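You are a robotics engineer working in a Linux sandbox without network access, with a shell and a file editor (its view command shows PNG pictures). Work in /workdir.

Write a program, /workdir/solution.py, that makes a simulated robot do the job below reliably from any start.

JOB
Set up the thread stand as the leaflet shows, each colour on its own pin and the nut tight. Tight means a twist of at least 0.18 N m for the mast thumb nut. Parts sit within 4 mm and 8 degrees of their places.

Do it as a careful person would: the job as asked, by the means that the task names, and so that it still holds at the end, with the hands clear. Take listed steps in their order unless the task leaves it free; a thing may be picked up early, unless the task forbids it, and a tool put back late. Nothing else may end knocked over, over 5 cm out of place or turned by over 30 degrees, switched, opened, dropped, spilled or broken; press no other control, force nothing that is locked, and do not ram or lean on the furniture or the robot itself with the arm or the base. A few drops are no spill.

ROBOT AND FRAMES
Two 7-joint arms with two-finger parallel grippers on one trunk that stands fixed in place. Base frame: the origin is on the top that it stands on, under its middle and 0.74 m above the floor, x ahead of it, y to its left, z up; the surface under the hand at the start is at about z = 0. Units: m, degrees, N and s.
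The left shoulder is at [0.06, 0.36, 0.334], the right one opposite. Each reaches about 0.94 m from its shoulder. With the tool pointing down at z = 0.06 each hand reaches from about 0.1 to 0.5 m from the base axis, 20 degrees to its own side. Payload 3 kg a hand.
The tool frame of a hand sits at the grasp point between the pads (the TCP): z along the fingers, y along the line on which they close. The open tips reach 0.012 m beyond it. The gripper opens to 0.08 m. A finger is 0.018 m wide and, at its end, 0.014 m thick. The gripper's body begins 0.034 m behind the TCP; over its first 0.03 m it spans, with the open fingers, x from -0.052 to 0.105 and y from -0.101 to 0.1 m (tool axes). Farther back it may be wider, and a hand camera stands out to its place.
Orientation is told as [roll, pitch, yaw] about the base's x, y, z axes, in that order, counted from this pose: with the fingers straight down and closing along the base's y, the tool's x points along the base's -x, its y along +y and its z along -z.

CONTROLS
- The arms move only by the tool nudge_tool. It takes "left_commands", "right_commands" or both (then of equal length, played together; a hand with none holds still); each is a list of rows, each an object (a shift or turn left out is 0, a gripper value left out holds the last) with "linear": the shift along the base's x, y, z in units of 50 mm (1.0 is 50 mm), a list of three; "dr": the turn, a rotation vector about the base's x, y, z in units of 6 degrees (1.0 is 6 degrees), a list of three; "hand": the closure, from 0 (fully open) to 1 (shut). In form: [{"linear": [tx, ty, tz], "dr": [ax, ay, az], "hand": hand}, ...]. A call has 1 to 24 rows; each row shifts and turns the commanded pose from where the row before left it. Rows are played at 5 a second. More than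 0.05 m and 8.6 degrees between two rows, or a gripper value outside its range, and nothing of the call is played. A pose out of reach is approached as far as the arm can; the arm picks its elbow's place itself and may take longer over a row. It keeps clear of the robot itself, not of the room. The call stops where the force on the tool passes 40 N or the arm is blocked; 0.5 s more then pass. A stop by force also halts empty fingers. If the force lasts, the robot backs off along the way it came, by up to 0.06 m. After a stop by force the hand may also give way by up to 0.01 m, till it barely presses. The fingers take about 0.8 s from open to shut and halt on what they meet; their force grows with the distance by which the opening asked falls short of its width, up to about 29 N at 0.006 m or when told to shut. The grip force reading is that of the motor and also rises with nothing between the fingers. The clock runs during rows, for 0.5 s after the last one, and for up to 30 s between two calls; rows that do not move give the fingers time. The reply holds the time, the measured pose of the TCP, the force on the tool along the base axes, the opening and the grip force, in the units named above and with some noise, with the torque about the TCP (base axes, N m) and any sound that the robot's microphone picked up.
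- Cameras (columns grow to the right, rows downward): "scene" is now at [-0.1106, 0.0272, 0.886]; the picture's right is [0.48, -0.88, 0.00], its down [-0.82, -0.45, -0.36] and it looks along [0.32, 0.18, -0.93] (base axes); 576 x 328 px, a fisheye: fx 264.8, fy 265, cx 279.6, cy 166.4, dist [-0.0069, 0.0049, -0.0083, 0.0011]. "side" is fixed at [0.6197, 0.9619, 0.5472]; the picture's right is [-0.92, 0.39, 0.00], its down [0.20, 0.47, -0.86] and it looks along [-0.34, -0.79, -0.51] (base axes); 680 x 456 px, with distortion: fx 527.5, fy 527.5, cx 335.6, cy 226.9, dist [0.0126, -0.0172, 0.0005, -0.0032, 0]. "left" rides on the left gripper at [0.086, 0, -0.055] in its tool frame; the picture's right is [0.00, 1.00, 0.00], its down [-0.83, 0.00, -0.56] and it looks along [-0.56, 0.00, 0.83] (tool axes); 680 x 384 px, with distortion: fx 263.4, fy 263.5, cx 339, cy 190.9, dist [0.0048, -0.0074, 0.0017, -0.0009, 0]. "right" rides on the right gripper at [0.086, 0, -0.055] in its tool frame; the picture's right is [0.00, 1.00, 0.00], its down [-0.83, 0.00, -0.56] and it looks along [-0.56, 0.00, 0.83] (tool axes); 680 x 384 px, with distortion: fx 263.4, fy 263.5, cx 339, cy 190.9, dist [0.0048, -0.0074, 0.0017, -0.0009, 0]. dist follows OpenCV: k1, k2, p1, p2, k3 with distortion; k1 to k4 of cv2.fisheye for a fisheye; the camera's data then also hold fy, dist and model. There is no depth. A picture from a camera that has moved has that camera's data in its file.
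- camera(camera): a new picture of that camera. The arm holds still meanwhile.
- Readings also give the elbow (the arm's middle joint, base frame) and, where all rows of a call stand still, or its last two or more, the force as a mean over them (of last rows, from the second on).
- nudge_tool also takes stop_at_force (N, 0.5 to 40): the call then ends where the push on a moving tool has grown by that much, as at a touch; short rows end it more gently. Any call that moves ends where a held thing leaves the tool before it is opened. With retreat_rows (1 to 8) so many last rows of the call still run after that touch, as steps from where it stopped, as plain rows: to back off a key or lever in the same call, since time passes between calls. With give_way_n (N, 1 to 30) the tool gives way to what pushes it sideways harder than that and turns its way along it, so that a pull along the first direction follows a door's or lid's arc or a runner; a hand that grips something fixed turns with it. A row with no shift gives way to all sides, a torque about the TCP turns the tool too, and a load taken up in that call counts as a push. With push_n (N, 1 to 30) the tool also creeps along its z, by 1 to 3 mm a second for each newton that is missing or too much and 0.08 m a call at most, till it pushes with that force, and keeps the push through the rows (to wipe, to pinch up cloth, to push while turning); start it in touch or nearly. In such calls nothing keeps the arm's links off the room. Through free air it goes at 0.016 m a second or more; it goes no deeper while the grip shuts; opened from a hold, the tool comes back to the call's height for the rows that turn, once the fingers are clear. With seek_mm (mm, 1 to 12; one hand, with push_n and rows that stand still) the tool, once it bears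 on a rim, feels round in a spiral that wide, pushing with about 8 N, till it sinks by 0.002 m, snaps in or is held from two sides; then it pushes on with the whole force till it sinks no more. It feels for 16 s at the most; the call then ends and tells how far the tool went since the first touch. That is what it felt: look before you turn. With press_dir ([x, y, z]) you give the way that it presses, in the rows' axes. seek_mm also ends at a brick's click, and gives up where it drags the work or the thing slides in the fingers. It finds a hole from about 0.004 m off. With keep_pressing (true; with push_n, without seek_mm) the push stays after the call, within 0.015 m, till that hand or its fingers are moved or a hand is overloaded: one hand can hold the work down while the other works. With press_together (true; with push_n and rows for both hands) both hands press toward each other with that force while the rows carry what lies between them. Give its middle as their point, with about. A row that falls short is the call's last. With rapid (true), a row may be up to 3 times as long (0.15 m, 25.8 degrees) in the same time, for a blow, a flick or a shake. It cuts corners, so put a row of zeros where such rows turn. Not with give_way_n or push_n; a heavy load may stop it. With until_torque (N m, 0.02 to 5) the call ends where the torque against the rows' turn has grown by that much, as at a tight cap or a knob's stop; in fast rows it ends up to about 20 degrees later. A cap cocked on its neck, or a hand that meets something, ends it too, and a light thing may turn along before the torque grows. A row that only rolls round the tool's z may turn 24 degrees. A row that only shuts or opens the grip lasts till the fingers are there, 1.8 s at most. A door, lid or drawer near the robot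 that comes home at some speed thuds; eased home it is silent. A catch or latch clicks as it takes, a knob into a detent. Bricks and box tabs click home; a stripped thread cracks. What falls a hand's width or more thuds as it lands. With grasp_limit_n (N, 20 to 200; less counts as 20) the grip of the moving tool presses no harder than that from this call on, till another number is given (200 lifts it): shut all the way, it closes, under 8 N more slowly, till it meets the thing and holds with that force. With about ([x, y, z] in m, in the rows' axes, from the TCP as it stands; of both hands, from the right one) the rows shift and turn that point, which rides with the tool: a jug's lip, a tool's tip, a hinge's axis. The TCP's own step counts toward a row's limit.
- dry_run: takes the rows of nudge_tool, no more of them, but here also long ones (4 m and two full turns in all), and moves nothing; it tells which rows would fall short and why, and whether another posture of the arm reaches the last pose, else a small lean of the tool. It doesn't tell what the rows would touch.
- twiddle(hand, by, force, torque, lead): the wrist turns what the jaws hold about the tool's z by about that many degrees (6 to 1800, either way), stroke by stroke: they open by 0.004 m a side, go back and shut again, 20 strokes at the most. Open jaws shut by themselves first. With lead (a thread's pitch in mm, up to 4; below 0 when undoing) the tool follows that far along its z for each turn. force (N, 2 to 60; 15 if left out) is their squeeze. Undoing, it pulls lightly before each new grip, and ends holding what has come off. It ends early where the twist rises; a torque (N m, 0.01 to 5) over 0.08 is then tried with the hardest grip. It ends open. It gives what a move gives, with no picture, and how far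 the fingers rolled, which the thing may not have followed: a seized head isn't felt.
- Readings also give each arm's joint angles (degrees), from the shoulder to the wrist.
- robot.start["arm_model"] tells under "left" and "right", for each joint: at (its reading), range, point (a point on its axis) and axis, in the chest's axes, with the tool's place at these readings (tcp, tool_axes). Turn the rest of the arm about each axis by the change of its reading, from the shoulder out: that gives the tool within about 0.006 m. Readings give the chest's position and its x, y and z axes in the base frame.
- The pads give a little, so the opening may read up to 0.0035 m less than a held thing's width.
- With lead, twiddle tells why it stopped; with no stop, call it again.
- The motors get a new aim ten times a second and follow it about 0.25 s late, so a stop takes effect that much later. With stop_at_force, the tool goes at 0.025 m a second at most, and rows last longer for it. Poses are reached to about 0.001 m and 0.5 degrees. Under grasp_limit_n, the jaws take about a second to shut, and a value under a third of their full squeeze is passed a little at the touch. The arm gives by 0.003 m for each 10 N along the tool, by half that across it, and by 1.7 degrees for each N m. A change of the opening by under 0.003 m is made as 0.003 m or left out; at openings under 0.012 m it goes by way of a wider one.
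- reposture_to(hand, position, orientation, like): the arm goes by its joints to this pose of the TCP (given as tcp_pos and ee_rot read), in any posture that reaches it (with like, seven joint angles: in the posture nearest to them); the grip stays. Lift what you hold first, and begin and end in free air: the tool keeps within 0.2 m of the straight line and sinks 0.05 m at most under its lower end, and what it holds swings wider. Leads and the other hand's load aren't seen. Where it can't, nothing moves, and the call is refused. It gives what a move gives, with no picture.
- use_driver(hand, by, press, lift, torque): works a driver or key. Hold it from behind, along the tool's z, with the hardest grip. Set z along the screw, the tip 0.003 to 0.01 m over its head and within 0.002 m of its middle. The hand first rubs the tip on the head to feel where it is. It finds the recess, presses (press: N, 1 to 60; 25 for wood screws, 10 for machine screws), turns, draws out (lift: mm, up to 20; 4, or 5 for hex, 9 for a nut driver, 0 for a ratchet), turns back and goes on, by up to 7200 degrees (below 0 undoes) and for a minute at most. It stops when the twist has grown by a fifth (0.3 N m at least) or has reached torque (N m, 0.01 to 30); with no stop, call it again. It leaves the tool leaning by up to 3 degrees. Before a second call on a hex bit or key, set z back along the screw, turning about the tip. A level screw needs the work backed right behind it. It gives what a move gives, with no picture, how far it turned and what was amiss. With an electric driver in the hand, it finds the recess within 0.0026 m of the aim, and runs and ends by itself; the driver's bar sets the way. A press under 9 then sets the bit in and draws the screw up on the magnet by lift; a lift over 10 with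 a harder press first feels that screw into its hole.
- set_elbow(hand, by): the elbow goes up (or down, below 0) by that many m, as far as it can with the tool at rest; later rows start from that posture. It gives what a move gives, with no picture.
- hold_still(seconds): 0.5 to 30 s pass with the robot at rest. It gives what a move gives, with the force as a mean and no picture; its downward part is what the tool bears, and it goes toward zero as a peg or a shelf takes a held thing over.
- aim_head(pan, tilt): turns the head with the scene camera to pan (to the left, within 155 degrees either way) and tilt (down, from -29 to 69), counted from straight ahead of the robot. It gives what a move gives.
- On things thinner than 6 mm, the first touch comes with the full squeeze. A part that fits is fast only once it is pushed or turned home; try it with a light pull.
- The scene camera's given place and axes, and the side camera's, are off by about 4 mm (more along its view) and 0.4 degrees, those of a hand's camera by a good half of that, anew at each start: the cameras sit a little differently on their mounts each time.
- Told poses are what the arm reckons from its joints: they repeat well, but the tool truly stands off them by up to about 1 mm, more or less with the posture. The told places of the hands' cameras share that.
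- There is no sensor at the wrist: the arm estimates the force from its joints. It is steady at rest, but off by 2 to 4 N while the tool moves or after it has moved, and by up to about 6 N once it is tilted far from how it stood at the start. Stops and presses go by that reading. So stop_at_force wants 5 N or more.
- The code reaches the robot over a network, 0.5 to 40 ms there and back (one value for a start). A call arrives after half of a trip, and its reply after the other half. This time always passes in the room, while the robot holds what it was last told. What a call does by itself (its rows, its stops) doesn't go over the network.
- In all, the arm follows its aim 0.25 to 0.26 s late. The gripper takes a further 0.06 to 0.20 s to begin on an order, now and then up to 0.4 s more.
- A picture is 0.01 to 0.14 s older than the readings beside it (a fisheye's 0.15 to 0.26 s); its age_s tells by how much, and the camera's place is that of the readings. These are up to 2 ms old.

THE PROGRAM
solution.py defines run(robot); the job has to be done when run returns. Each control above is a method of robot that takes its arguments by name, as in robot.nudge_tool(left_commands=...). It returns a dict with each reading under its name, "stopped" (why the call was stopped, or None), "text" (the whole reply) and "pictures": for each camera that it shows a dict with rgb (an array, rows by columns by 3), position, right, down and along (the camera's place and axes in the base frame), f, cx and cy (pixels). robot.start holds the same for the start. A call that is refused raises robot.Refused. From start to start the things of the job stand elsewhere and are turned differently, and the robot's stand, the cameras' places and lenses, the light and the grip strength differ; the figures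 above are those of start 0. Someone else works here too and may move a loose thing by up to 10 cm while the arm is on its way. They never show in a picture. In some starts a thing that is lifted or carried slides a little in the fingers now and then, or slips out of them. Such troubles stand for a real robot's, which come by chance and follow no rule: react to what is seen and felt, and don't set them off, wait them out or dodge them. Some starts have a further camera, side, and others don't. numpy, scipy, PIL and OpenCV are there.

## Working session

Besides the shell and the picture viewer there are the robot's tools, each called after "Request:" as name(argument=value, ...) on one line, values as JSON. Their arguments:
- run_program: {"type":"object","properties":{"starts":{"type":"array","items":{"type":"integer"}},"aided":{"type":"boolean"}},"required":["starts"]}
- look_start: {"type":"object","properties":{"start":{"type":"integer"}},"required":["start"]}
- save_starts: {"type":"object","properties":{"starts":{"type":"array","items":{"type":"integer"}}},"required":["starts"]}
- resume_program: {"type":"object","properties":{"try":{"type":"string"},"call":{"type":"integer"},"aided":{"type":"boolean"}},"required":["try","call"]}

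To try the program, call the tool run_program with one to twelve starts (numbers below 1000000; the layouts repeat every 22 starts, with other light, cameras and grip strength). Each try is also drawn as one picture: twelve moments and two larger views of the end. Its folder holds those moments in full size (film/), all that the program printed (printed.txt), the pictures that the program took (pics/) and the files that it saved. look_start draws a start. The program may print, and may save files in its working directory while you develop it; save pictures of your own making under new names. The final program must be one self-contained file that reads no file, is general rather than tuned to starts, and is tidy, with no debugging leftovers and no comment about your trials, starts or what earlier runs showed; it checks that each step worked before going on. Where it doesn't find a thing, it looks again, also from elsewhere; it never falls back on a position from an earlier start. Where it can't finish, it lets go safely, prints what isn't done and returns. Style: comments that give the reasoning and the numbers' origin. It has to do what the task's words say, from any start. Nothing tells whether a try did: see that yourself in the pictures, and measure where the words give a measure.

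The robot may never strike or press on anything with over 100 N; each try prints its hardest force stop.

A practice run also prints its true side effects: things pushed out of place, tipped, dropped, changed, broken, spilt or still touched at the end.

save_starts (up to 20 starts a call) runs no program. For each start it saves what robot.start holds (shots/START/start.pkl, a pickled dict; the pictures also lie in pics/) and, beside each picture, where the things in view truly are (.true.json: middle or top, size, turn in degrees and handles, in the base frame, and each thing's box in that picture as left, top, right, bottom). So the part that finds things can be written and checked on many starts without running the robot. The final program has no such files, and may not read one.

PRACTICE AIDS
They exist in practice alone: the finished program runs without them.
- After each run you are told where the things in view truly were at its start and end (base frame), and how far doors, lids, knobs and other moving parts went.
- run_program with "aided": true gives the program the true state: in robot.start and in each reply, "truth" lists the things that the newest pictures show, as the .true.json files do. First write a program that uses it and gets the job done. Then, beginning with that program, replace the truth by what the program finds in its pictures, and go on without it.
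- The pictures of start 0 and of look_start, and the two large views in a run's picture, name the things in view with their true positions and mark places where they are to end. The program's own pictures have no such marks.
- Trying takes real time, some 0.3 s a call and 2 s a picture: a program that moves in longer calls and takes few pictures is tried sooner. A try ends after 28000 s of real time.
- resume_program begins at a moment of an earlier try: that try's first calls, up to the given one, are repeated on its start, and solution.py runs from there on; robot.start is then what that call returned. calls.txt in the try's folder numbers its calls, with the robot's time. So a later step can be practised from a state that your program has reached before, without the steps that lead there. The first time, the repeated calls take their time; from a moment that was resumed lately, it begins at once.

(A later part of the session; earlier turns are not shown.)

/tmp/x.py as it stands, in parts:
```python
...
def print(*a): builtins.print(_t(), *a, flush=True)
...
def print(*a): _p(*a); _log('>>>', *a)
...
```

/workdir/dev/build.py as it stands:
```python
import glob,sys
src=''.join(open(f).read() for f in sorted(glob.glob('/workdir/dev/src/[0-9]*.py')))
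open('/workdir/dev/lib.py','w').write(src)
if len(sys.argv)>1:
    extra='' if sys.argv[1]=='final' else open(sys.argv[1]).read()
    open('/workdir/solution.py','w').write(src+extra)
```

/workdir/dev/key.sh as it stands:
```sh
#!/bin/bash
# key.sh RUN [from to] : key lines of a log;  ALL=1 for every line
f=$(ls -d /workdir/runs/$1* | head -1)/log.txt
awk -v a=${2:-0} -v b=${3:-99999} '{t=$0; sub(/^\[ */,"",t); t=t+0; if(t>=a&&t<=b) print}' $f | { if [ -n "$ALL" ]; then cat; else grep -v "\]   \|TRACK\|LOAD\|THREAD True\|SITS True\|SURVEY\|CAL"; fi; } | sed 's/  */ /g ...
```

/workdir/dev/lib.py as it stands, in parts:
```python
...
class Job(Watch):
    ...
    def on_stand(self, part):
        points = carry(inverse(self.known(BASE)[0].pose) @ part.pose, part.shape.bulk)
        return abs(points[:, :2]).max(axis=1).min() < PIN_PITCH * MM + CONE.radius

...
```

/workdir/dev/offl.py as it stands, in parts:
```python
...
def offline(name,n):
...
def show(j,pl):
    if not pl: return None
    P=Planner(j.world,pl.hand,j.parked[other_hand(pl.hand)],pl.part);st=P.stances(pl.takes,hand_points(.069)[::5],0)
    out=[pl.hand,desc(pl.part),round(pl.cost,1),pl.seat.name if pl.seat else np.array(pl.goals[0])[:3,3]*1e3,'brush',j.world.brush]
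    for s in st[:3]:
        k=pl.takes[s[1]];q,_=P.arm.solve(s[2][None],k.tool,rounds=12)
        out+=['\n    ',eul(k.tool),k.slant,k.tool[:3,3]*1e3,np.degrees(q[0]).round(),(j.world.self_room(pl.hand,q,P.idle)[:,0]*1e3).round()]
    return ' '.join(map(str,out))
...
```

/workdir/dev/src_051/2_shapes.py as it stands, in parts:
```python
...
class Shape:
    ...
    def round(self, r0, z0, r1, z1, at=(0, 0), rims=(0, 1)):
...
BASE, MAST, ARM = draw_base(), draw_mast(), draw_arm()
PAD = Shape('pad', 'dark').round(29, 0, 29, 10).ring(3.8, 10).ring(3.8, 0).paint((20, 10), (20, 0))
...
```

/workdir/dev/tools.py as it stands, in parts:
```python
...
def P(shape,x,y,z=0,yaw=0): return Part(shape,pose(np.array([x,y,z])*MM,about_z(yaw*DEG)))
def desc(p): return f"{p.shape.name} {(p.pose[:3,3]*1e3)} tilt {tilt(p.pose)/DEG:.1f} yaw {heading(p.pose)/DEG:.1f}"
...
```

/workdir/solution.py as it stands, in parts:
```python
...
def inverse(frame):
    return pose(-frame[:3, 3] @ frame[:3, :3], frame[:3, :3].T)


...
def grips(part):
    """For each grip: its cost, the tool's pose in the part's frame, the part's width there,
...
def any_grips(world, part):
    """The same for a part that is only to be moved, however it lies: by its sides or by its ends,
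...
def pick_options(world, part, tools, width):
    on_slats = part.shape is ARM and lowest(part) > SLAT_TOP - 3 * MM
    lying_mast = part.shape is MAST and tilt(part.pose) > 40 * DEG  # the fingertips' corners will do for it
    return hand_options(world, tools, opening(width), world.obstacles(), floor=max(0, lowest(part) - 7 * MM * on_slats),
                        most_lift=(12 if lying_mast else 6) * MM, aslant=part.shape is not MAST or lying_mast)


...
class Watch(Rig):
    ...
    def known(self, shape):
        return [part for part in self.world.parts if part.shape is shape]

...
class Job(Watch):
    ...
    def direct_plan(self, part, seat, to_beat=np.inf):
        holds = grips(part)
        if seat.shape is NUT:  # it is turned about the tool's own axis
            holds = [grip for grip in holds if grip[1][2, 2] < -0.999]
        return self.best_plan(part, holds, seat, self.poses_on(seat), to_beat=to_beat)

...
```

```bash
cd /workdir/dev; cat src/6_room.py src/8_rig.py
```

```text
# ----------------------------------------------------------------- workplace

FAR = 3.0
TABLE_TOP = box([-FAR, -FAR, -1], [FAR, FAR, 0])
# Until the mast has been found, all of this space counts as taken: up to the mast's top on the
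# table, the leaflet and the wall behind it, the shelf and lamp overhead, and the racking on the right.
UNSEEN = np.array([box([0.2, -FAR, 0], [FAR, FAR, 0.23]), box([0, -FAR, 0], [FAR, FAR, 0.13]),
                   box([0.6, -FAR, 0], [FAR, FAR, 0.26]), box([0.7, -FAR, 0], [FAR, FAR, FAR]),
                   box([0.275, -FAR, 0.71], [FAR, FAR, FAR]), box([0.275, 0.44, 0.645], [FAR, FAR, FAR]),
                   box([0.3, -FAR, 0.672], [FAR, FAR, FAR]), box([-FAR, -FAR, 0], [0.37, -0.66, FAR])])
# The workplace's furniture, measured from the foot of the mast's rest, which is built into it.
BOARD, WALL = (-0.275, 0.033, -0.078, 0.17), 0.257
FURNITURE = np.array([
    box([-0.121, -0.30, 0], [0.18, -0.099, 0.082]),  # the bin of cloths, with its round corner
    box([-0.141, -0.30, 0], [0, -0.119, 0.082]),
    frustum(0.021, 0, 0.021, 0.082, (-0.121, -0.119)),
    box([-0.284, -0.305, 0], [-0.14, -0.147, 0.029]),  # the dish with the pressing cloth
    placed(box([-0.003, 0.08, -0.1], [0.3, 0.53, 0.325]), pose([0.06, 0, 0], about_y(30 * DEG))),  # the leaflet
    box([WALL, -FAR, 0], [FAR, FAR, FAR]),
    box([-0.13, -0.18, 0.672], [-0.04, 0.79, FAR]),  # the lamp under the shelf
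    box([-0.16, -FAR, 0.71], [FAR, FAR, FAR]),  # the shelf, and the brackets at its ends
    box([-0.16, 0.90, 0.645], [FAR, 0.95, FAR]), box([-0.16, -0.65, 0.645], [FAR, -0.60, FAR])])
LIGHT = slice(0, 4)  # of these, the bin and the dish stand loose
# The cloths heap over the rims of bin and dish. They are soft, but they blind a camera.
CLOTHS = np.array([box([-0.13, -0.29, 0], [0.17, -0.11, 0.16]), box([-0.275, -0.29, 0], [-0.15, -0.122, 0.05])])

# Anything loose may have been moved since it was last seen, so the hands cross above all of it.
LOOSE_TOP = BOARD_TOP + CONE.height
LOOSE = box([-FAR, -FAR, -1], [FAR, FAR, LOOSE_TOP])
SNUG, ROOMY = 2.5 * MM, 20 * MM  # the least room for the hand: going straight up or down, and across
# About how near the controller lets the balls come: to their own arm's trunk, to the other arm's
# trunk, to the rest of that arm, and to the robot's body.
MARGINS = (32 * MM, 10 * MM, 35 * MM, 28 * MM)
WRIST_BERTH = 0.25  # and it keeps a wrist's centre this far from the other shoulder's


def room_left(points, solids, radii=0.0, most=0.05):
    """For each set of points (n, m, 3), its distance from the solids, up to the most that matters."""
    result = np.full(len(points), most)
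    for index, cloud in enumerate(points):
        middle = (cloud.min(axis=0) + cloud.max(axis=0)) / 2
        size = np.sqrt(((cloud - middle) ** 2).sum(axis=1).max()) + np.max(radii) + most
        near = solids[plane_distances(middle[None], solids)[0].max(axis=1) < size]
        if len(near):
            planes = near.swapaxes(0, 1).reshape(-1, 4).astype(np.float32)
            gaps = (planes[:, :3] @ cloud.T.astype(np.float32) + planes[:, 3:]).reshape(SIDES + 2, len(near), -1)
            result[index] = min(most, (gaps.max(axis=0).min(axis=0) - radii).min())
    return result


def ball_gaps(balls, radii, others, other_radii):
    apart = np.linalg.norm(balls[:, :, None] - others[:, None], axis=-1)
    return (apart - radii[:, None] - other_radii).min(axis=(1, 2))


class World:
    """What stands where, and what room that leaves the arms."""

    def __init__(self, start):
        chest = pose(start['chest position'], np.array(start['chest axes']).T)
        self.arms = {hand: Arm(start['arm_model'][hand], chest) for hand in HANDS}
        self.parts, self.rest, self.screens, self.lost = [], None, [], {}
        self.fixtures, self.floors, self.cloths = NO_SOLIDS, TABLE_TOP[None], NO_SOLIDS
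        self.margins, self.brush = np.array(MARGINS), 0.0
        # The robot's still parts: the post of its head, which leans back, and the arms' feet.
        post = pose([-0.03, 0, 0.05], about_y(-9 * DEG))
        self.body = [frustum(0.05, 0, 0.05, 0.09, (-0.03, 0)), placed(frustum(0.025, 0, 0.025, 0.95), post),
                     box([-0.16, -0.07, 0.03], [-0.03, 0.07, 0.09]), box([-0.25, -0.08, 0.82], [-0.06, 0.08, 1])]
        for arm in self.arms.values():
            foot = pose([*arm.shoulder[:2], 0])
            self.body += [placed(frustum(0.078, 0, 0.06, 0.14), foot),
                          placed(box([-0.155, -0.095, 0], [-0.02, 0.095, 0.07]), foot)]
        self.body = np.array(self.body)

    def furnish(self, mast):
        foot = pose([*mast.pose[:2, 3], 0])
        self.rest = Part(RACK, shifted(foot, UP * BOARD_TOP))
        self.screens = [self.rest, Part(BIN, shifted(foot, [0.02, -0.2, 0]))]
        racking = box([-FAR, -FAR, 0], [foot[0, 3] - 0.12, min(-0.66, foot[1, 3] - 0.30), FAR])
        self.fixtures = np.r_[placed(FURNITURE, foot), self.rest.solids(), [racking]]
        board = box([BOARD[0], BOARD[2], -1], [BOARD[1], BOARD[3], BOARD_TOP])
        self.floors, self.cloths = np.array([TABLE_TOP, placed(board, foot)]), placed(CLOTHS, foot)

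    def forget(self, part):
        self.parts.remove(part)
        self.lost[part.shape] = part

    def obstacles(self, without=None):
        solids = np.r_[self.fixtures if self.rest else UNSEEN, solids_of([part for part in self.parts if part is not without])]
        mast = self.lost.get(MAST)
        if mast and mast.pose[2, 3] < 0.06 and tilt(mast.pose) < 20 * DEG:  # it may still stand thereabouts
            solids = np.r_[solids, [frustum(0.1, 0, 0.1, mast.pose[2, 3] + MAST.height, mast.pose[:2, 3])]]
        solids[LIGHT, :, 3] += self.brush * (abs(solids[LIGHT, :, 2]) < 0.5)
        return solids

    def levels(self, point, reach=0.015):
        """The heights on which a loose part may rest, within reach of a point."""
        spots = np.r_[Shape.corners(reach, reach, 4 * MM, point[:2]), [[*point[:2], 4 * MM]]]
        plate = solids_of([part for part in self.parts if part.shape is BASE])
        on_plate, on_board, levels = inside(spots, plate), inside(spots, self.floors[1:]), set()
        if on_plate.any():
            tops = [part.pose[2, 3] + part.shape.height for part in self.parts
                    if part.shape is not MAST and part.pose[2, 3] > 0.012 and inside(part.pose[None, :3, 3] * [1, 1, 0], plate)]
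            levels |= {PLATE_TOP * MM} | {np.mean([top for top in tops if abs(top - other) < 5 * MM]) - SAG for other in tops}
        if on_board.any():
            levels.add(BOARD_TOP)
        if not (on_plate | on_board).all():  # the left board isn't mapped; it begins beyond the base
            levels |= {0} if self.rest and point[1] < self.rest.pose[1, 3] + 0.36 else {0, BOARD_TOP, SLAT_TOP}
        return np.array(sorted(levels)) + SAG

    def self_room(self, hand, postures, idle):
        """The room to spare to each part of the robot; idle is the other arm's posture."""
        balls, others = self.arms[hand].balls(postures), self.arms[other_hand(hand)].balls(idle[None])
        off_shoulder = np.linalg.norm(balls[:, WRIST_CENTRE] - self.arms[other_hand(hand)].shoulder, axis=1) - WRIST_BERTH
        return np.array([ball_gaps(balls[:, WRIST], RADII[WRIST], balls[:, TRUNK], RADII[TRUNK]),
                         np.minimum(ball_gaps(balls[:, MOVING], RADII[MOVING], others[:, TRUNK], RADII[TRUNK]), off_shoulder),
                         ball_gaps(balls[:, MOVING], RADII[MOVING], others[:, TRUNK.stop:], RADII[TRUNK.stop:]),
                         room_left(balls[:, LINKS.start:], self.body, RADII[LINKS.start:], 0.08)]) - self.margins[:, None]

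    def shun(self, hand, postures, idle):
        """The controller has kept the arm from these postures: widen the margin that is tightest there."""
        rooms = self.self_room(hand, postures, idle).min(axis=1)
        if rooms.min() < 0.03:
            self.margins[rooms.argmin()] += max(0, rooms.min()) + 3 * MM


def other_hand(hand):
    return HANDS[hand == 'left']


# --------------------------------------------------------------------- paths

STEP = 0.03  # a row's length in free air, for 0.15 m/s
# The most that each joint turns in one move by the joints: over so little, the robot goes straight.
STRIDE = np.radians([30, 30, 30, 30, 45, 45, 90])


def leg(start, end, step=STEP):
    swing = np.linalg.norm(turn_of(end[:3, :3] @ start[:3, :3].T))
    count = int(np.ceil(max(distance(start, end) / step, swing / (7.5 * DEG), 1)))
    return np.array([between(start, end, share) for share in np.arange(1, count + 1) / count])


def strides(start, end, share=1.0):
    count = int(np.ceil(abs((end - start) / STRIDE).max() / share + 1e-6))
    return np.linspace(start, end, count + 1)[1:]


def at_height(frame, z):
    return shifted(frame, UP * (z - frame[2, 3]))


# A pose that the tool might take. It comes down to it along slant, whose z is 1.
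Option = namedtuple('Option', 'cost tool slant')


def station(option, cloud, level):
    """The pose on the way to an option at which the cloud is clear of the level and of all that might be loose."""
    rise = max(level, LOOSE_TOP) + ROOMY + 2 * MM - carry(option.tool, cloud)[:, 2].min()
    return shifted(option.tool, option.slant * max(0, rise))


class Planner:
    """Plans for one hand while the other arm stands still."""

    def __init__(self, world, hand, idle, without=None):
        self.world, self.hand, self.idle = world, hand, idle
        self.arm, self.solids = world.arms[hand], world.obstacles(without)

    def room(self, postures, leeway=0.0):
        """The room to spare round the links, with some leeway toward the robot's own parts."""
        outer = room_left(self.arm.balls(postures)[:, LINKS], np.r_[self.solids, self.world.floors], RADII[LINKS])
        return np.minimum(outer - 5 * MM, self.world.self_room(self.hand, postures, self.idle).min(axis=0) + leeway)

    def stances(self, options, cloud, level, enough=40):
        """The ways to hold one of the options, coming down to it from its station.

        Each is (cost, the option's index, the posture at the station); the cheapest come first.
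        """
        if not options:
            return []
        tools = np.array([option.tool for option in options])
        tops = np.array([station(option, cloud, level) for option in options])
        postures, which = self.arm.postures_for(tools)
        costs, found = np.array([option.cost for option in options])[which] + self.arm.strain(postures), []
        for batch in np.array_split(np.argsort(costs), len(costs) // 50 + 1):
            room = np.ones(len(batch))
            for share in (0, 0.25, 0.5, 0.75, 1):
                if len(batch):
                    goals = (tools + share * (tops - tools))[which[batch]]
                    postures[batch], reached = self.arm.solve(postures[batch], goals, rounds=3 if share else 0)
                    room = np.minimum(room, self.room(postures[batch], leeway=2.5 * self.world.brush * (1 - share)))
                    batch, room = batch[reached & (room > 0)], room[reached & (room > 0)]
            found += zip(costs[batch] + 2 * ramp(room, 0.02, 0), which[batch], postures[batch])
            if len(found) >= enough:
                break
        return sorted(found, key=lambda stance: stance[0])

    def way_out(self, posture, tool, cloud):
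        """The posture and pose straight above these where the hand has room to cross, or the most it can get."""
        least = min(0.0, self.room(posture[None])[0] - 2 * MM)
        snug = min(SNUG, room_left(carry(tool[None], cloud), self.solids)[0] - MM)
        best = self.lacking_room(posture[None], cloud).sum(), posture, tool
        while best[0] < 0 and tool[2, 3] < 0.45:
            tool = shifted(tool, UP * 0.015)
            after, reached = self.arm.solve(posture[None], tool, rounds=6, to_spare=0)
            if (not reached[0] or abs(after - posture).max() > 25 * DEG or self.room(after)[0] < least
                    or room_left(carry(tool[None], cloud), self.solids)[0] < snug):
                break
            posture, room = after[0], self.lacking_room(after, cloud).sum()
            if room > best[0] + MM or room == 0:
                best = room, posture, tool
        return best[1:]

    def lacking_room(self, postures, cloud):
        """For each posture, the room that is lacking (as 0 or less) round the links, round the hand,
        and over what might be loose. The fingers have to point below the level."""
        tools = self.arm.tools(postures)
        points = carry(tools, cloud[::3])
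        rooms = np.c_[self.room(postures), room_left(points, self.solids) - ROOMY, points[..., 2].min(axis=1) - LOOSE_TOP - ROOMY]
        return np.where(tools[:, 2, 2, None] < -0.2, np.minimum(rooms, 0), -1)

    def route(self, start, goal, cloud, straight=True):
        """Postures a stride apart that lead to the goal, or None. The straight way is tried first, if
        at all, and then ways over postures that are scattered about it, ever more widely."""
        ends = np.array([start, goal])
        lacking = self.lacking_room(ends, cloud)
        spacing = 0.04 if lacking[:, 1].any() else 0.1  # of a stride: the hand can't pass through a thing unnoticed

        def free(postures):  # an end that lacks room may be left, as long as that room grows
            nearness = ramp(cdist(postures / STRIDE, ends / STRIDE), 1.5, 0)
            return (self.lacking_room(postures, cloud) >= ((lacking - 2 * MM) * nearness[..., None]).min(axis=1)).all(axis=1)

        chance = np.random.default_rng()
        for spread in (0, 0.5, 1.0, 1.5)[not straight:]:
            nodes = start + chance.random((250 if spread else 0, 1)) * (goal - start)
            nodes = np.clip(nodes + spread * STRIDE * chance.normal(size=nodes.shape), *self.arm.limits + [[0.1], [-0.1]])
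            nodes = np.r_[ends, nodes[free(nodes)]] if spread else ends
            lengths, checked = cdist(nodes / STRIDE, nodes / STRIDE) ** 1.5 + 1, set()
            for _ in range(60):
                before = dijkstra(lengths, indices=1, return_predecessors=True)[1]
                if before[0] < 0:
                    break
                hops = [(0, before[0])]
                while hops[-1][1] != 1:
                    hops.append((hops[-1][1], before[hops[-1][1]]))
                for a, b in set(hops) - checked:
                    checked.add((a, b))
                    if not free(strides(nodes[a], nodes[b], spacing)).all():
                        lengths[a, b] = lengths[b, a] = 0
                if all(lengths[hop] for hop in hops):
                    return np.concatenate([strides(nodes[a], nodes[b]) for a, b in hops])
        return None


# --------------------------------------------------------------------- moves

TOUCH = 7  # N; the force reading is off by up to 4 N in motion
GENTLE = 3 * MM  # a row's length on the way down: the blow at a touch grows with the speed
BERTHS = [(0.46, 0.64), (0.44, 0.56), (0.38, 0.5), (0.44, 0.45)]  # for the idle hand: as far out as there is room
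LENS, GAZE = np.array([0.086, 0, -0.055]), unit(np.array([-0.56, 0, 0.83]))  # of a hand camera


class Mishap(Exception):
    """A step didn't go as planned; it may be tried again."""


class Refusal(Mishap):
    """The controller won't go this way; nothing has moved."""


def viewpoint(target, away, yaw=0, pitch=0):
    """The tool pose whose camera looks at the target; at a pitch of 34 degrees it looks straight down."""
    axes = about_z(yaw * DEG) @ about_y(pitch * DEG) @ TOOL_DOWN
    return pose(np.array(target) - axes @ (LENS + away * GAZE), axes)


def rows_along(poses):
    shifts = np.diff(poses[:, :3, 3], axis=0) / 0.05
    turns = turn_of(poses[1:, :3, :3] @ poses[:-1, :3, :3].swapaxes(1, 2)) / (6 * DEG)
    return [{'linear': shift, 'dr': swing} for shift, swing in zip(shifts.tolist(), turns.tolist())]


class Rig:
    """The robot. One hand works at a time, while the other is parked."""

    def __init__(self, robot):
        self.robot, self.readings = robot, robot.start
        self.world = World(robot.start)
        self.cameras = {hand: Camera() for hand in HANDS}
        self.hand, self.parked = None, {}
        self.load, self.width = None, None  # the part in the hand, and its width between the fingers
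        self.grasp, self.hold = None, None  # the tool's pose in its frame: when it was taken, and now

    @property
    def tool(self):
        axes = Rotation.from_euler('xyz', self.readings[f'{self.hand}_ee_rot'], degrees=True).as_matrix()
        return pose(self.readings[f'{self.hand}_tcp_pos'], axes @ TOOL_DOWN)

    @property
    def gap(self):
        return self.readings[f'{self.hand}_finger_gap']

    @property
    def cloud(self):
        """The points of the hand and its load, in the tool's frame."""
        points = hand_points(self.gap)
        return np.r_[points, carry(inverse(self.hold), self.load.shape.bulk)] if self.load else points

    def posture(self, hand):
        return np.radians(self.readings[f'{hand}_joint angles']) * self.world.arms[hand].signs

    def planner(self):
        return Planner(self.world, self.hand, self.posture(other_hand(self.hand)), self.load)

    def shun(self, postures):
        self.world.shun(self.hand, postures, self.posture(other_hand(self.hand)))

    def call(self, control, **arguments):
        """Use a control of the robot; returns why it was stopped, or None."""
        try:
            self.readings = getattr(self.robot, control)(**arguments)
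        except self.robot.Refused as refusal:
            if 'like' in arguments:
                self.shun(strides(self.posture(self.hand), np.radians(arguments['like']) * self.world.arms[self.hand].signs, 0.2))
            raise Refusal(f'{control} was refused: {refusal}') from refusal
        if self.load:
            self.load.pose = self.tool @ inverse(self.hold)
        return self.readings['stopped']

    def nudge(self, rows, **options):
        return self.act('nudge_tool', **{f'{self.hand}_commands': rows}, **options)

    def act(self, control, **arguments):
        """The same, and see that the load is still there."""
        stopped = self.call(control, **arguments)
        if self.load and stopped:
            self.call('hold_still', seconds=1.2)  # jaws that have lost their load need this long to shut
        # They may have shut on a pin or on the mast's tenon instead; or on a cone's neck, which still holds it.
        if self.load and self.gap < min(0.65 * self.width, 0.02):
            part = self.load
            self.release()
            self.world.forget(part)
            raise Mishap(f'the {part.shape.name} has slipped out of the fingers')
        return stopped

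    def move(self, poses, **options):
        """Go through the poses and let the arm settle. The rows are counted from the measured
        pose, which takes out what friction has left of the last move."""
        for first in range(0, len(poses), 20):
            path = np.r_[[self.tool], leg(self.tool, poses[first], 0.045), poses[first + 1:first + 20]]
            stopped = self.nudge(rows_along(path)[:22] + [{}] * 2, **options)
            if stopped:
                return stopped
            if distance(self.tool, path[-1]) > 8 * MM:
                self.shun(self.posture(self.hand)[None])
                raise Mishap(f'the {self.hand} arm fell short')
        return None

    def go_straight(self, goal):
        stopped = distance(self.tool, goal) > 3 * MM and self.move(leg(self.tool, goal))
        if stopped:
            raise Mishap(f'the {self.hand} arm was stopped: {stopped}')

    def feel_to(self, goal, step=STEP, force=TOUCH):
        """Go straight and slowly, up to a touch. True if it got there."""
        if goal[2, 3] < self.tool[2, 3] - 5 * MM:
            step = min(step, GENTLE)
        return not self.move(leg(self.tool, goal, step), stop_at_force=force)

    def set_gap(self, gap):
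        if abs(gap - self.gap) > 2 * MM:
            self.nudge([{'hand': float(np.clip(1 - gap / 0.08, 0, 1))}, {}, {}])

    def release(self):
        self.load = None
        self.set_gap(opening(self.width))

    def go_by_joints(self, posture):
        arm = self.world.arms[self.hand]
        tool = arm.tools(posture[None])[0]
        angles = Rotation.from_matrix(tool[:3, :3] @ TOOL_DOWN).as_euler('xyz', degrees=True)
        return self.act('reposture_to', hand=self.hand, position=tool[:3, 3].tolist(),
                        orientation=angles.tolist(), like=np.degrees(posture * arm.signs).tolist())

    def cross(self, postures):
        """Go through the postures; if the arm is stopped, it draws back to the last one."""
        for posture in postures:
            before, stopped = self.posture(self.hand), self.go_by_joints(posture)
            if stopped:
                self.go_by_joints(before)
                raise Mishap(f'the {self.hand} arm was stopped: {stopped}')

    def within_reach(self, goal):
        rows = rows_along(np.r_[[self.tool], leg(self.tool, goal)])
        return 'fall short' not in self.robot.dry_run(**{f'{self.hand}_commands': rows})['text']

    def approach(self, options, level=0.0, extra_cost=None):
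        """Go to the station of the best of these options, and return its pose."""
        for attempt in range(4):  # where the controller has kept the arm from a way, another is planned
            margins = self.world.margins.copy()
            try:
                return self.try_approach(options, level, extra_cost, straight=attempt == 0)
            except Mishap as mishap:
                if (margins == self.world.margins).all() and not isinstance(mishap, Refusal):
                    raise
        raise Mishap(f'the {self.hand} arm is kept from going there')

    def try_approach(self, options, level, extra_cost, straight):
        planner, cloud = self.planner(), self.cloud
        extra_cost = extra_cost or (lambda posture: 0.1 * abs(posture - self.posture(self.hand)).sum())
        stances = sorted(planner.stances(options, cloud, level), key=lambda way: way[0] + extra_cost(way[2]))
        for _, index, posture in stances[:6]:
            goal, top = options[index].tool, station(options[index], cloud, level)
            here, high = planner.way_out(self.posture(self.hand), self.tool, cloud)
            route = planner.route(here, planner.way_out(posture, top, cloud)[0], cloud, straight)
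            if route is not None:
                self.go_straight(high)
                self.cross(route)
                self.go_straight(top)
                if distance(top, goal) < MM or self.within_reach(goal):
                    return goal
        raise Mishap(f'the {self.hand} arm finds no way there')

    def go_to_any(self, tools):
        """Go to the first of these poses in free air that can be reached."""
        solids = np.r_[self.world.obstacles(self.load), LOOSE[None]]
        free = np.flatnonzero(room_left(carry(np.array(tools), self.cloud), solids) > ROOMY)
        self.approach([Option(0.4 * rank, tools[index], UP) for rank, index in enumerate(free)])

    def park(self):
        side = 1 if self.hand == 'left' else -1
        self.go_to_any([pose([x, side * y, z], TOOL_DOWN) for x, y in BERTHS for z in (0.28, 0.32)])
        self.parked[self.hand] = self.posture(self.hand)

    def use(self, hand):
        if hand != self.hand:
            self.hand = other_hand(hand)
            self.park()
            self.hand = hand

    def look(self):
        picture = self.robot.camera(camera=self.hand)['pictures'][self.hand]
        return View(picture, self.cameras[self.hand], self.tool, self.gap)
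```

```bash
cd /workdir/dev; ./key.sh 053_start22 | grep -n "LETGO" ; ./key.sh 053_start22 1350 1775 | tail -32; ALL=1 ./key.sh 053_start22 2104 2230 | grep -v repos | head -50
```

```text
13:[ 195.3 39 c118 p31] >>> LETGO pad rel base [-60. 55. 154.]
19:[ 298.7 59 c161 p39] >>> LETGO pad rel base [ 57. 60. 153.]
28:[ 474.3 70 c250 p55] >>> LETGO holder rel base [-59. 56. 172.]
50:[ 953.2 114 c484 p96] >>> LETGO cone rel base [ 57. 59. 207.]
58:[1124.6 130 c569 p109] >>> LETGO guide arm rel base [ 56. 123. 273.]
83:[1603.6 190 c796 p149] >>> LETGO nut rel base [ -0. 0. 265.]
[1361.3 165 c682 p130] PLAN right guide arm [341.1 -83.4 9. ] tilt 0.0 yaw 98.1 s0.85 -> upper guide arm cost 8.0
[1377.0 168 c692 p131] MOVED guide arm [340.3 -83.1 8.8] tilt 0.0 yaw 110.3 s0.85 by 1
[1400.7 168 c699 p132] TOOK guide arm [341.3 -82.7 144.8] tilt 0.1 yaw 110.4 s0.82 gap 19.2 lean 0
[1427.0 176 c716 p136] PLAN right nut [ 303.8 -222.3 8.7] tilt 0.0 yaw 0.0 s0.82 -> STAGE cost 5.4
[1439.8 176 c721 p137] >>> Once more: things have changed round a nut.
[1439.8 176 c721 p137] PLAN left nut [ 303.5 -220.8 0.9] tilt 0.0 yaw 0.0 s0.79 -> nut cost 8.7
[1462.9 177 c732 p139] MOVED nut [ 304.7 -222.7 8.9] tilt 0.0 yaw -0.0 s0.43 by 8
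[1462.9 177 c732 p139] >>> Once more: a nut is not where it was.
[1482.2 180 c746 p142] FIND ['nut [ 304. -221.4 8.9] tilt 0.0 yaw 0.0 s0.88']
[1482.2 187 c746 p142] PLAN left nut [ 304. -221.4 8.9] tilt 0.0 yaw 0.0 s0.88 -> STAGE cost 5.9
[1525.4 188 c760 p144] TOOK nut [ 305. -220.4 145.9] tilt 0.0 yaw 0.0 s0.71 gap 24.2 lean 10
[1549.6 188 c771 p145] PLAN right nut [360.3 -43.4 9. ] tilt 0.0 yaw 89.7 s0.71 -> nut cost 2.5
[1587.9 189 c788 p147] TOOK nut [359.3 -43.6 145.5] tilt 0.0 yaw 89.8 s0.83 gap 25.1 lean 0
[1603.6 190 c796 p149] >>> LETGO nut rel base [ -0. 0. 265.]
[1609.5 190 c800 p149] >>> Once more: the nut has slipped out of the fingers.
[1633.3 213 c815 p152] FIND ['nut [277.4 149.1 21.1] tilt 82.4 yaw 177.3 s0.54']
[1633.3 216 c815 p152] >>> Once more: no way is found to take a nut.
[1668.2 243 c824 p155] FIND []
[1737.3 321 c873 p173] FIND ['nut [250.6 154.1 21.4] tilt 84.0 yaw 0.5 s0.57']
[1737.3 330 c873 p173] PLAN right nut [250.6 154.1 21.4] tilt 84.0 yaw 0.5 s0.57 -> STAGE cost 13.5
[1772.8 330 c878 p174] >>> Once more: things have changed round a nut.
[1772.8 354 c878 p174] PLAN right nut [239.4 142.8 43.7] tilt 66.9 yaw 1.8 s0.58 -> STAGE cost 7.0
[1772.8 355 c879 p174] REFUSED reposture_to right it found no way there; nothing moved [160.5 153.1 204.6] q [118. 3. -38. 140. -13. 25. 72.] rooms [208. 8. 161. 27.]
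[2104.5 572 c1032 p224] look 224
[2104.5 589 c1032 p224] FIND ['nut [349.4 152.8 222.6] tilt 4.7 yaw -0.1 s0.55']
[2104.5 589 c1032 p224] PLAN left nut [349.4 152.8 222.6] tilt 4.7 yaw -0.1 s0.55 -> nut cost 3.1
[2123.5 589 c1033 p224] nudge l 19.0s [329.8 16.1 255.6] [ 0. 33.9 0.1] F[-0.4 -2.3 1.3] gap 36.1 
[2126.4 589 c1036 p225] look 225
[2128.2 590 c1037 p225] nudge l 1.8s [349.4 153.8 264.8] [-1.2 3.7 50. ] F[-0.3 -1.2 2.5] gap 36.1 stop_at_force=7 
[2128.2 590 c1038 p226] look 226
[2130.9 590 c1039 p226] nudge l 2.7s [347.2 152.9 242.8] [-0.6 1.6 50. ] F[ 0.4 -0.2 2. ] gap 36.1 stop_at_force=7 
[2132.6 590 c1040 p226] nudge l 1.7s [346.9 152.8 241.8] [-0.9 1.2 50. ] F[0.1 0.1 1.1] gap 25.2 
[2134.9 590 c1041 p226] nudge l 2.3s [349.7 154.6 276. ] [-0.9 1.2 50. ] F[ 0.3 -3. -1.7] gap 25.2 stop_at_force=20 
[2134.9 590 c1041 p226] TOOK nut [349.4 154. 261.4] tilt 1.4 yaw -0.1 s0.72 gap 25.2 lean 0
[2138.4 590 c1044 p226] nudge l 1.1s [347. 153.1 273.5] [-0.4 -0.2 46.4] F[ 0.8 -3. 15.1] gap 25.2 
[2140.9 590 c1045 p226] nudge l 2.5s [318.7 180.5 269.5] [-1.7 -0.1 46.4] F[ 4.2 -2.8 3.1] gap 26.0 stop_at_force=7 
[2140.9 590 c1046 p227] look 227
[2140.9 590 c1046 p227] LOAD 227 0.67 hold [ 1. -0.5 13.1] [ 0.7 -3.6 0.1] moved [-0.9 0.9 -1.5] 
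[2145.2 590 c1047 p227] nudge l 4.3s [374.2 127.5 271.1] [ 1.1 -0.3 46.4] F[-0.5 -1.7 -0.6] gap 25.2 stop_at_force=7 
[2145.2 590 c1048 p228] look 228
[2145.2 590 c1048 p228] LOAD 228 0.76 hold [ 0.7 -0.2 11.6] [ 0.2 0.2 -0. ] moved [-0. 0.7 -3. ] 
[2145.2 591 c1048 p228] >>> Once more: the guide arm is not where it was.
[2149.3 591 c1050 p228] nudge l 2.5s [319.2 180.6 269.1] [-1.7 -0.3 46.4] F[ 2.9 -4.5 1.5] gap 25.8 stop_at_force=7 
[2149.3 591 c1051 p229] look 229
[2149.3 591 c1051 p229] LOAD 229 0.68 hold [ 0.3 -0.7 12.6] [ 0.9 -2.9 0.2] moved [-1.4 0.5 -2. ] 
[2150.6 591 c1052 p229] nudge l 1.3s [322.5 177.9 269.2] [-0.8 -0.3 46.4] F[ 0.4 -1.3 2.6] gap 25.8 stop_at_force=7 stopped in row 1 (left hand): the force on the tool changed by as much
[2152.3 591 c1053 p229] hold_ l 1.7s [323.2 177.5 269.2] [-0.6 -0.2 46.5] F[-0.1 -1.2 5.7] gap 25.8 seconds=1.2 
[2152.3 591 c1054 p230] look 230
[2152.3 591 c1054 p230] LOAD 230 0.71 hold [ 0.4 -0.6 12.6] [ 1.4 -2.9 0.2] moved [-1.2 0.4 -2. ] 
[2152.3 592 c1054 p230] >>> Once more: the guide arm is not where it was.
[2156.6 592 c1056 p230] nudge l 2.6s [318. 180.6 268.6] [ 1.3 2.8 46.7] F[ 0.1 -3.3 1. ] gap 25.4 stop_at_force=7 
[2156.6 592 c1057 p231] look 231
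[2156.6 592 c1057 p231] LOAD 231 0.77 hold [ 0.3 -0.8 11.9] [ 2.5 -2.8 0.4] moved [-1.4 0.2 -2.7] 
[2160.8 592 c1058 p231] nudge l 4.2s [377.1 126.2 270. ] [ 1.5 2.6 46.8] F[-1.5 -0.1 -0.9] gap 25.6 stop_at_force=7 
[2160.8 592 c1059 p232] look 232
[2160.8 592 c1059 p232] LOAD 232 0.60 hold [-0.1 -0.3 12.3] [-1. -3.2 -0.3] moved [-1.3 0.3 -2.3] 
[2160.8 593 c1059 p232] >>> Once more: the guide arm is not where it was.
[2166.6 593 c1062 p233] look 233
[2171.5 593 c1063 p233] nudge l 4.9s [358.4 -44.9 102.9] [ -1.3 13.3 -99.9] F[-1.4 -2.9 2.6] gap 25.1 stop_at_force=7 
[2173.2 593 c1064 p233] nudge l 1.7s [359.2 -44.7 91.8] [ -1. 13.1 -99.8] F[-2.3 -1.8 1.6] gap 25.2 stop_at_force=7 stopped in row 6 (left hand): the force on the tool changed by as much
[2174.9 593 c1065 p233] hold_ l 1.7s [359.4 -45. 91.8] [ -1.2 12.9 -99.9] F[-3.6 -1.5 2.4] gap 25.2 seconds=1.2 
[2176.0 593 c1066 p233] nudge l 1.1s [359.6 -45.1 91.6] [ -1.3 12.9 -99.9] F[-2.4 -2.5 1.8] gap 25.2 stop_at_force=7 stopped in row 3 (left hand): the force on the tool changed by as much
[2177.7 593 c1067 p233] hold_ l 1.7s [359.3 -44.9 91.7] [ -1.4 12.7 -100.1] F[-3.6 -2.3 2.3] gap 25.2 seconds=1.2 
[2179.4 593 c1068 p233] nudge l 1.7s [359.2 -44.9 91.6] [ -1.5 12.5 -99.9] F[ 0.5 -1.9 1.6] gap 36.2 
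[2181.6 593 c1069 p233] nudge l 2.2s [360.4 -44. 121.2] [ -1.4 12.6 -101.2] F[-0.4 -0.7 1.6] gap 36.2 stop_at_force=7 
[2183.1 593 c1070 p233] nudge l 1.5s [360.4 -44. 121.2] [ -1.4 12.5 -101.2] F[-0.4 -0.9 1.5] gap 79.8 
[2184.4 593 c1071 p233] nudge l 1.3s [360.7 -44.6 166.4] [ -1.4 12.5 -101.2] F[-0.2 -1.1 0.2] gap 79.8 
[2188.0 593 c1074 p234] look 234
[2189.7 593 c1076 p235] look 235
[2192.3 593 c1079 p236] look 236
[2193.7 593 c1081 p237] look 237
[2196.2 594 c1084 p238] look 238
[2198.5 594 c1086 p239] look 239
```

```bash
cd /workdir/dev; export OMP_NUM_THREADS=1 PYTHONPATH=$PYTHONPATH:.; python3 build.py; cp solution_051.py ../solution.py; cat > /tmp/a24.py <<'EOF'
from offl import *
r,j=offline('053_start24',43)
j.world.brush=0
for p in j.world.parts: print(desc(p))
pad=P(PAD,367,-114.4,13.8);pad.score=.9
j.world.parts.append(pad)
seats=[s for s in j.steps[0] if s.part is None]
print([s.name for s in seats], j.on_stand(pad))
for cost,hold,width,tools in grips(pad):
    takes=pick_options(j.world,pad,tools,width)
    print(round(cost,1),len(takes))
print(len(any_grips(j.world,pad)))
print(show(j,j.direct_plan(pad,seats[0])))
print(inverse(j.known(BASE)[0].pose)@pad.pose*1e3)
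EOF
python3 /tmp/a24.py; sed -n 60,180p src/2_shapes.py
```

```text
base [354.4 -50.8   1.8] tilt 0.0 yaw 0.1
mast [ 481.6 -343.5    9.1] tilt 0.1 yaw 0.0
cone [183.8 219.3   1.8] tilt 0.1 yaw -0.1
cone [244.9 125.1   9.3] tilt 0.2 yaw -0.2
cone [382.  192.2   9.5] tilt 0.2 yaw 0.7
cone [445.  106.4   9.1] tilt 0.1 yaw 0.4
holder [ 414.2 -291.3    9.2] tilt 0.0 yaw 0.0
holder [ 385.5 -357.5    8.3] tilt 0.1 yaw -0.4
holder [ 477.2 -394.4    8.4] tilt 0.1 yaw -0.3
holder [ 468.4 -196.6    8.4] tilt 0.0 yaw -0.1
guide arm [318.7 309.4  16.1] tilt 0.0 yaw 0.1
guide arm [318.7 359.3  16.2] tilt 0.0 yaw 0.1
pad [ 220.7 -389.9    8. ] tilt 0.0 yaw 0.1
pad [ 231.1 -302.1    8.7] tilt 0.0 yaw 0.0
pad [296.4   7.2  15.8] tilt 0.0 yaw 0.1
nut [ 324.6 -349.3    8. ] tilt 0.0 yaw -0.1
spacer [ 316.8 -413.5    8.1] tilt 0.0 yaw 0.0
['pad for white', 'pad for green', 'pad for khaki'] True
0.0 0
0.7 0
0.7 0
1.3 0
1.3 0
1.7 0
1.7 0
2.1 0
2.1 0
3.0 0
3.0 0
4.0 0
4.0 0
4.7 0
4.7 0
5.1 0
5.1 0
6.0 0
6.0 0
0
None
[[1000.     1.     0.4   12.5]
 [  -1.  1000.     0.   -63.7]
 [  -0.4   -0.  1000.    12. ]
 [   0.     0.     0.  1000. ]]
            self.bulk = np.r_[self.bulk, self.circle(radius, z0 + share * (z1 - z0), at, 12)[0]]
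        for rim in rims:
            self.ring(*((r0, z0), (r1, z1))[rim], at)
        return self

    def block(self, half_x, half_y, z0, z1, degrees=0, rims=(0, 1)):
        solid = box(np.array([-half_x, -half_y, z0]) * MM, np.array([half_x, half_y, z1]) * MM)
        self.solids.append(placed(solid, pose(axes=about_z(degrees * DEG))))
        for z in np.linspace(z0, z1, 2 + int((z1 - z0) / 12)):
            for reach in np.linspace(half_x, 0, 1 + int(half_x / 12), endpoint=False):
                self.bulk = np.r_[self.bulk, self.corners(reach, half_y, z, degrees=degrees) * MM]
        if z1 - z0 > 10:
            for foot in self.corners(half_x, half_y, z0, degrees=degrees):
                self.line(foot, foot + [0, 0, z1 - z0])
        for rim in rims:
            self.oblong(half_x, half_y, (z0, z1)[rim], degrees=degrees)
        return self

    def paint(self, *circles):
        self.spots = np.concatenate([self.spots] + [self.circle(*c, count=8)[0] for c in circles])
        return self

    def squeezed(self, width, across):
        """The drawing of a soft part that is narrowed to a width (m) in a direction."""
        shape, warp = copy(self), np.eye(3) - np.outer(across, across) * (1 - width / np.ptp(self.points @ across))
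        shape.points, shape.tangents, shape.spots = self.points @ warp, unit(self.tangents @ warp), self.spots @ warp
        shape.rounds, shape.solids = [], [solid @ np.linalg.inv(pose(axes=warp)) for solid in self.solids]
        return shape

    def edges(self, eye):
        """Points and tangents of the creases, and of the round bodies' outlines from the eye."""
        points, tangents = [self.points], [self.tangents]
        for r0, z0, r1, z1, x, y in self.rounds:
            level = r0 + (r1 - r0) * (eye[2] - z0) / (z1 - z0)  # the radius at the eye's height
            away = np.hypot(eye[0] - x, eye[1] - y)
            if abs(level) >= away or z1 - z0 < 8 * MM:
                continue
            count = int(np.clip((z1 - z0) / (5 * MM), 2, 14))
            shares = (np.arange(count)[:, None] + 1) / (count + 1)
            for side in (-1, 1):
                angle = np.arctan2(eye[1] - y, eye[0] - x) + side * np.arccos(level / away)
                out = np.array([np.cos(angle), np.sin(angle), 0])
                span = (r1 - r0) * out + (z1 - z0) * UP
                points.append(r0 * out + [x, y, z0] + shares * span)
                tangents.append(np.tile(unit(span), (count, 1)))
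        return np.concatenate(points), np.concatenate(tangents)


# The sizes were measured on the parts, by fitting these drawings to close pictures.
PIN_PITCH, PIN_TOP, PLATE_TOP = 58, 90, 14
LABEL_X = -83  # the base's x runs from its FRONT label to its back


def draw_base():
    shape = Shape('base', 'red').oblong(13, 27, PLATE_TOP, at=(LABEL_X, 0))
    shape.spots = np.concatenate([Shape.corners(9.5, y, PLATE_TOP, at=(LABEL_X, 0)) for y in (8, 22)]) * MM
    shape.solids.append(box([-0.099, -0.099, 0], [0.099, 0.099, 12.5 * MM]))
    shape.block(13.3, 13.3, PLATE_TOP, 44, degrees=45, rims=(0,))  # the mast's socket
    shape.oblong(13.3, 13.3, 45.8, degrees=45).oblong(7.25, 7.25, 42.7, degrees=45)
    for quarter in range(4):
        axes = about_z(quarter * np.pi / 2)
        shape.line(axes @ [99.3, -69, 13], axes @ [99.3, 69, 13])
        points, tangents = Shape.circle(30.3, 13, (69, 69), 20)
        shape.add(points[1:5] @ axes.T, tangents[1:5] @ axes.T)
        shape.round(3, PLATE_TOP, 3, PIN_TOP - 2, (axes @ [PIN_PITCH, PIN_PITCH, 0])[:2], rims=())
    return shape


def draw_mast():
    shape = Shape('mast', None).block(6.8, 6.8, 0, 176.3).block(4.9, 4.9, 176.3, 203.3, rims=(1,))
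    return shape.round(2.9, 203.3, 2.9, 220, rims=())


def draw_arm():
    shape = Shape('guide arm', 'dark').block(93.5, 9.9, 0, 6.2, rims=(1,)).oblong(5.3, 5.3, 6.2)
    for x in (-82, 82):  # the eyelets
        shape.ring(6.1, 6.5, (x, 0)).ring(2.7, 6.5, (x, 0))
    return shape.paint((5, 6.2, (-60, 0)), (5, 6.2, (60, 0)))


BASE, MAST, ARM = draw_base(), draw_mast(), draw_arm()
PAD = Shape('pad', 'dark').round(29, 0, 29, 10).ring(3.8, 10).ring(3.8, 0).paint((20, 10), (20, 0))
HOLDER = (Shape('holder', 'blue').round(20.9, 0, 15, 50).ring(3.1, 50).ring(3.1, 0)
          .paint((9, 50), (18, 25), (12, 0)))
CONE = (Shape('cone', 'pale').round(27.8, 0, 26.4, 11, rims=(0,)).round(30.8, 11, 22.5, 99)
        .round(22.5, 99, 14.5, 104, rims=(1,)).round(14.5, 104, 13, 118, rims=(1,))
        .ring(10, 118).paint((11.5, 118), (13.8, 111)))
SPACER = (Shape('spacer', 'pale').round(12, 0, 12, 18).ring(7.4, 18).ring(7.4, 0)
          .paint((9.7, 18), (12, 9), (9.7, 0)))
NUT = (Shape('nut', 'red').round(9, 0, 9, 6, rims=(0,)).round(12.6, 6, 12.6, 17.1, rims=(0,))
       .ring(12, 17.1).ring(3.1, 17.1).ring(3.1, 0).paint((8, 17.1), (12.4, 11), (6.5, 0)))
# The wooden socket in which the mast is kept; it is fixed to the workplace.
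RACK = Shape("mast's rest", None).block(13.5, 13.5, 0, 30)
BIN = Shape('bin', None).block(155, 99, 0, 80)


class Part:
    def __init__(self, shape, frame):
        self.shape, self.pose = shape, frame
        self.score = 0.0  # how well the last pictures bore it out
        self.tints = []  # a cone's thread, as each picture showed it

    @property
    def middle(self):
        return self.pose[:3, 3] + self.pose[:3, 2] * self.shape.height / 2

    def solids(self):
        return placed(self.shape.solids, self.pose)


def solids_of(parts):
    return np.concatenate([NO_SOLIDS] + [part.solids() for part in parts])


def finger_solids(gap):
    """In the tool's frame: 14 mm thick at the tips, 26 mm at the palm; 1 mm is added round them."""
    finger = box([-0.011, gap / 2 - MM, -0.06], [0.011, 0.1, 0.013])
    finger[6] = np.array([0, 1, 0.26, -gap / 2 - 0.0185]) / np.hypot(1, 0.26)
    return np.array([finger, finger * [1, -1, 1, 1]])
```

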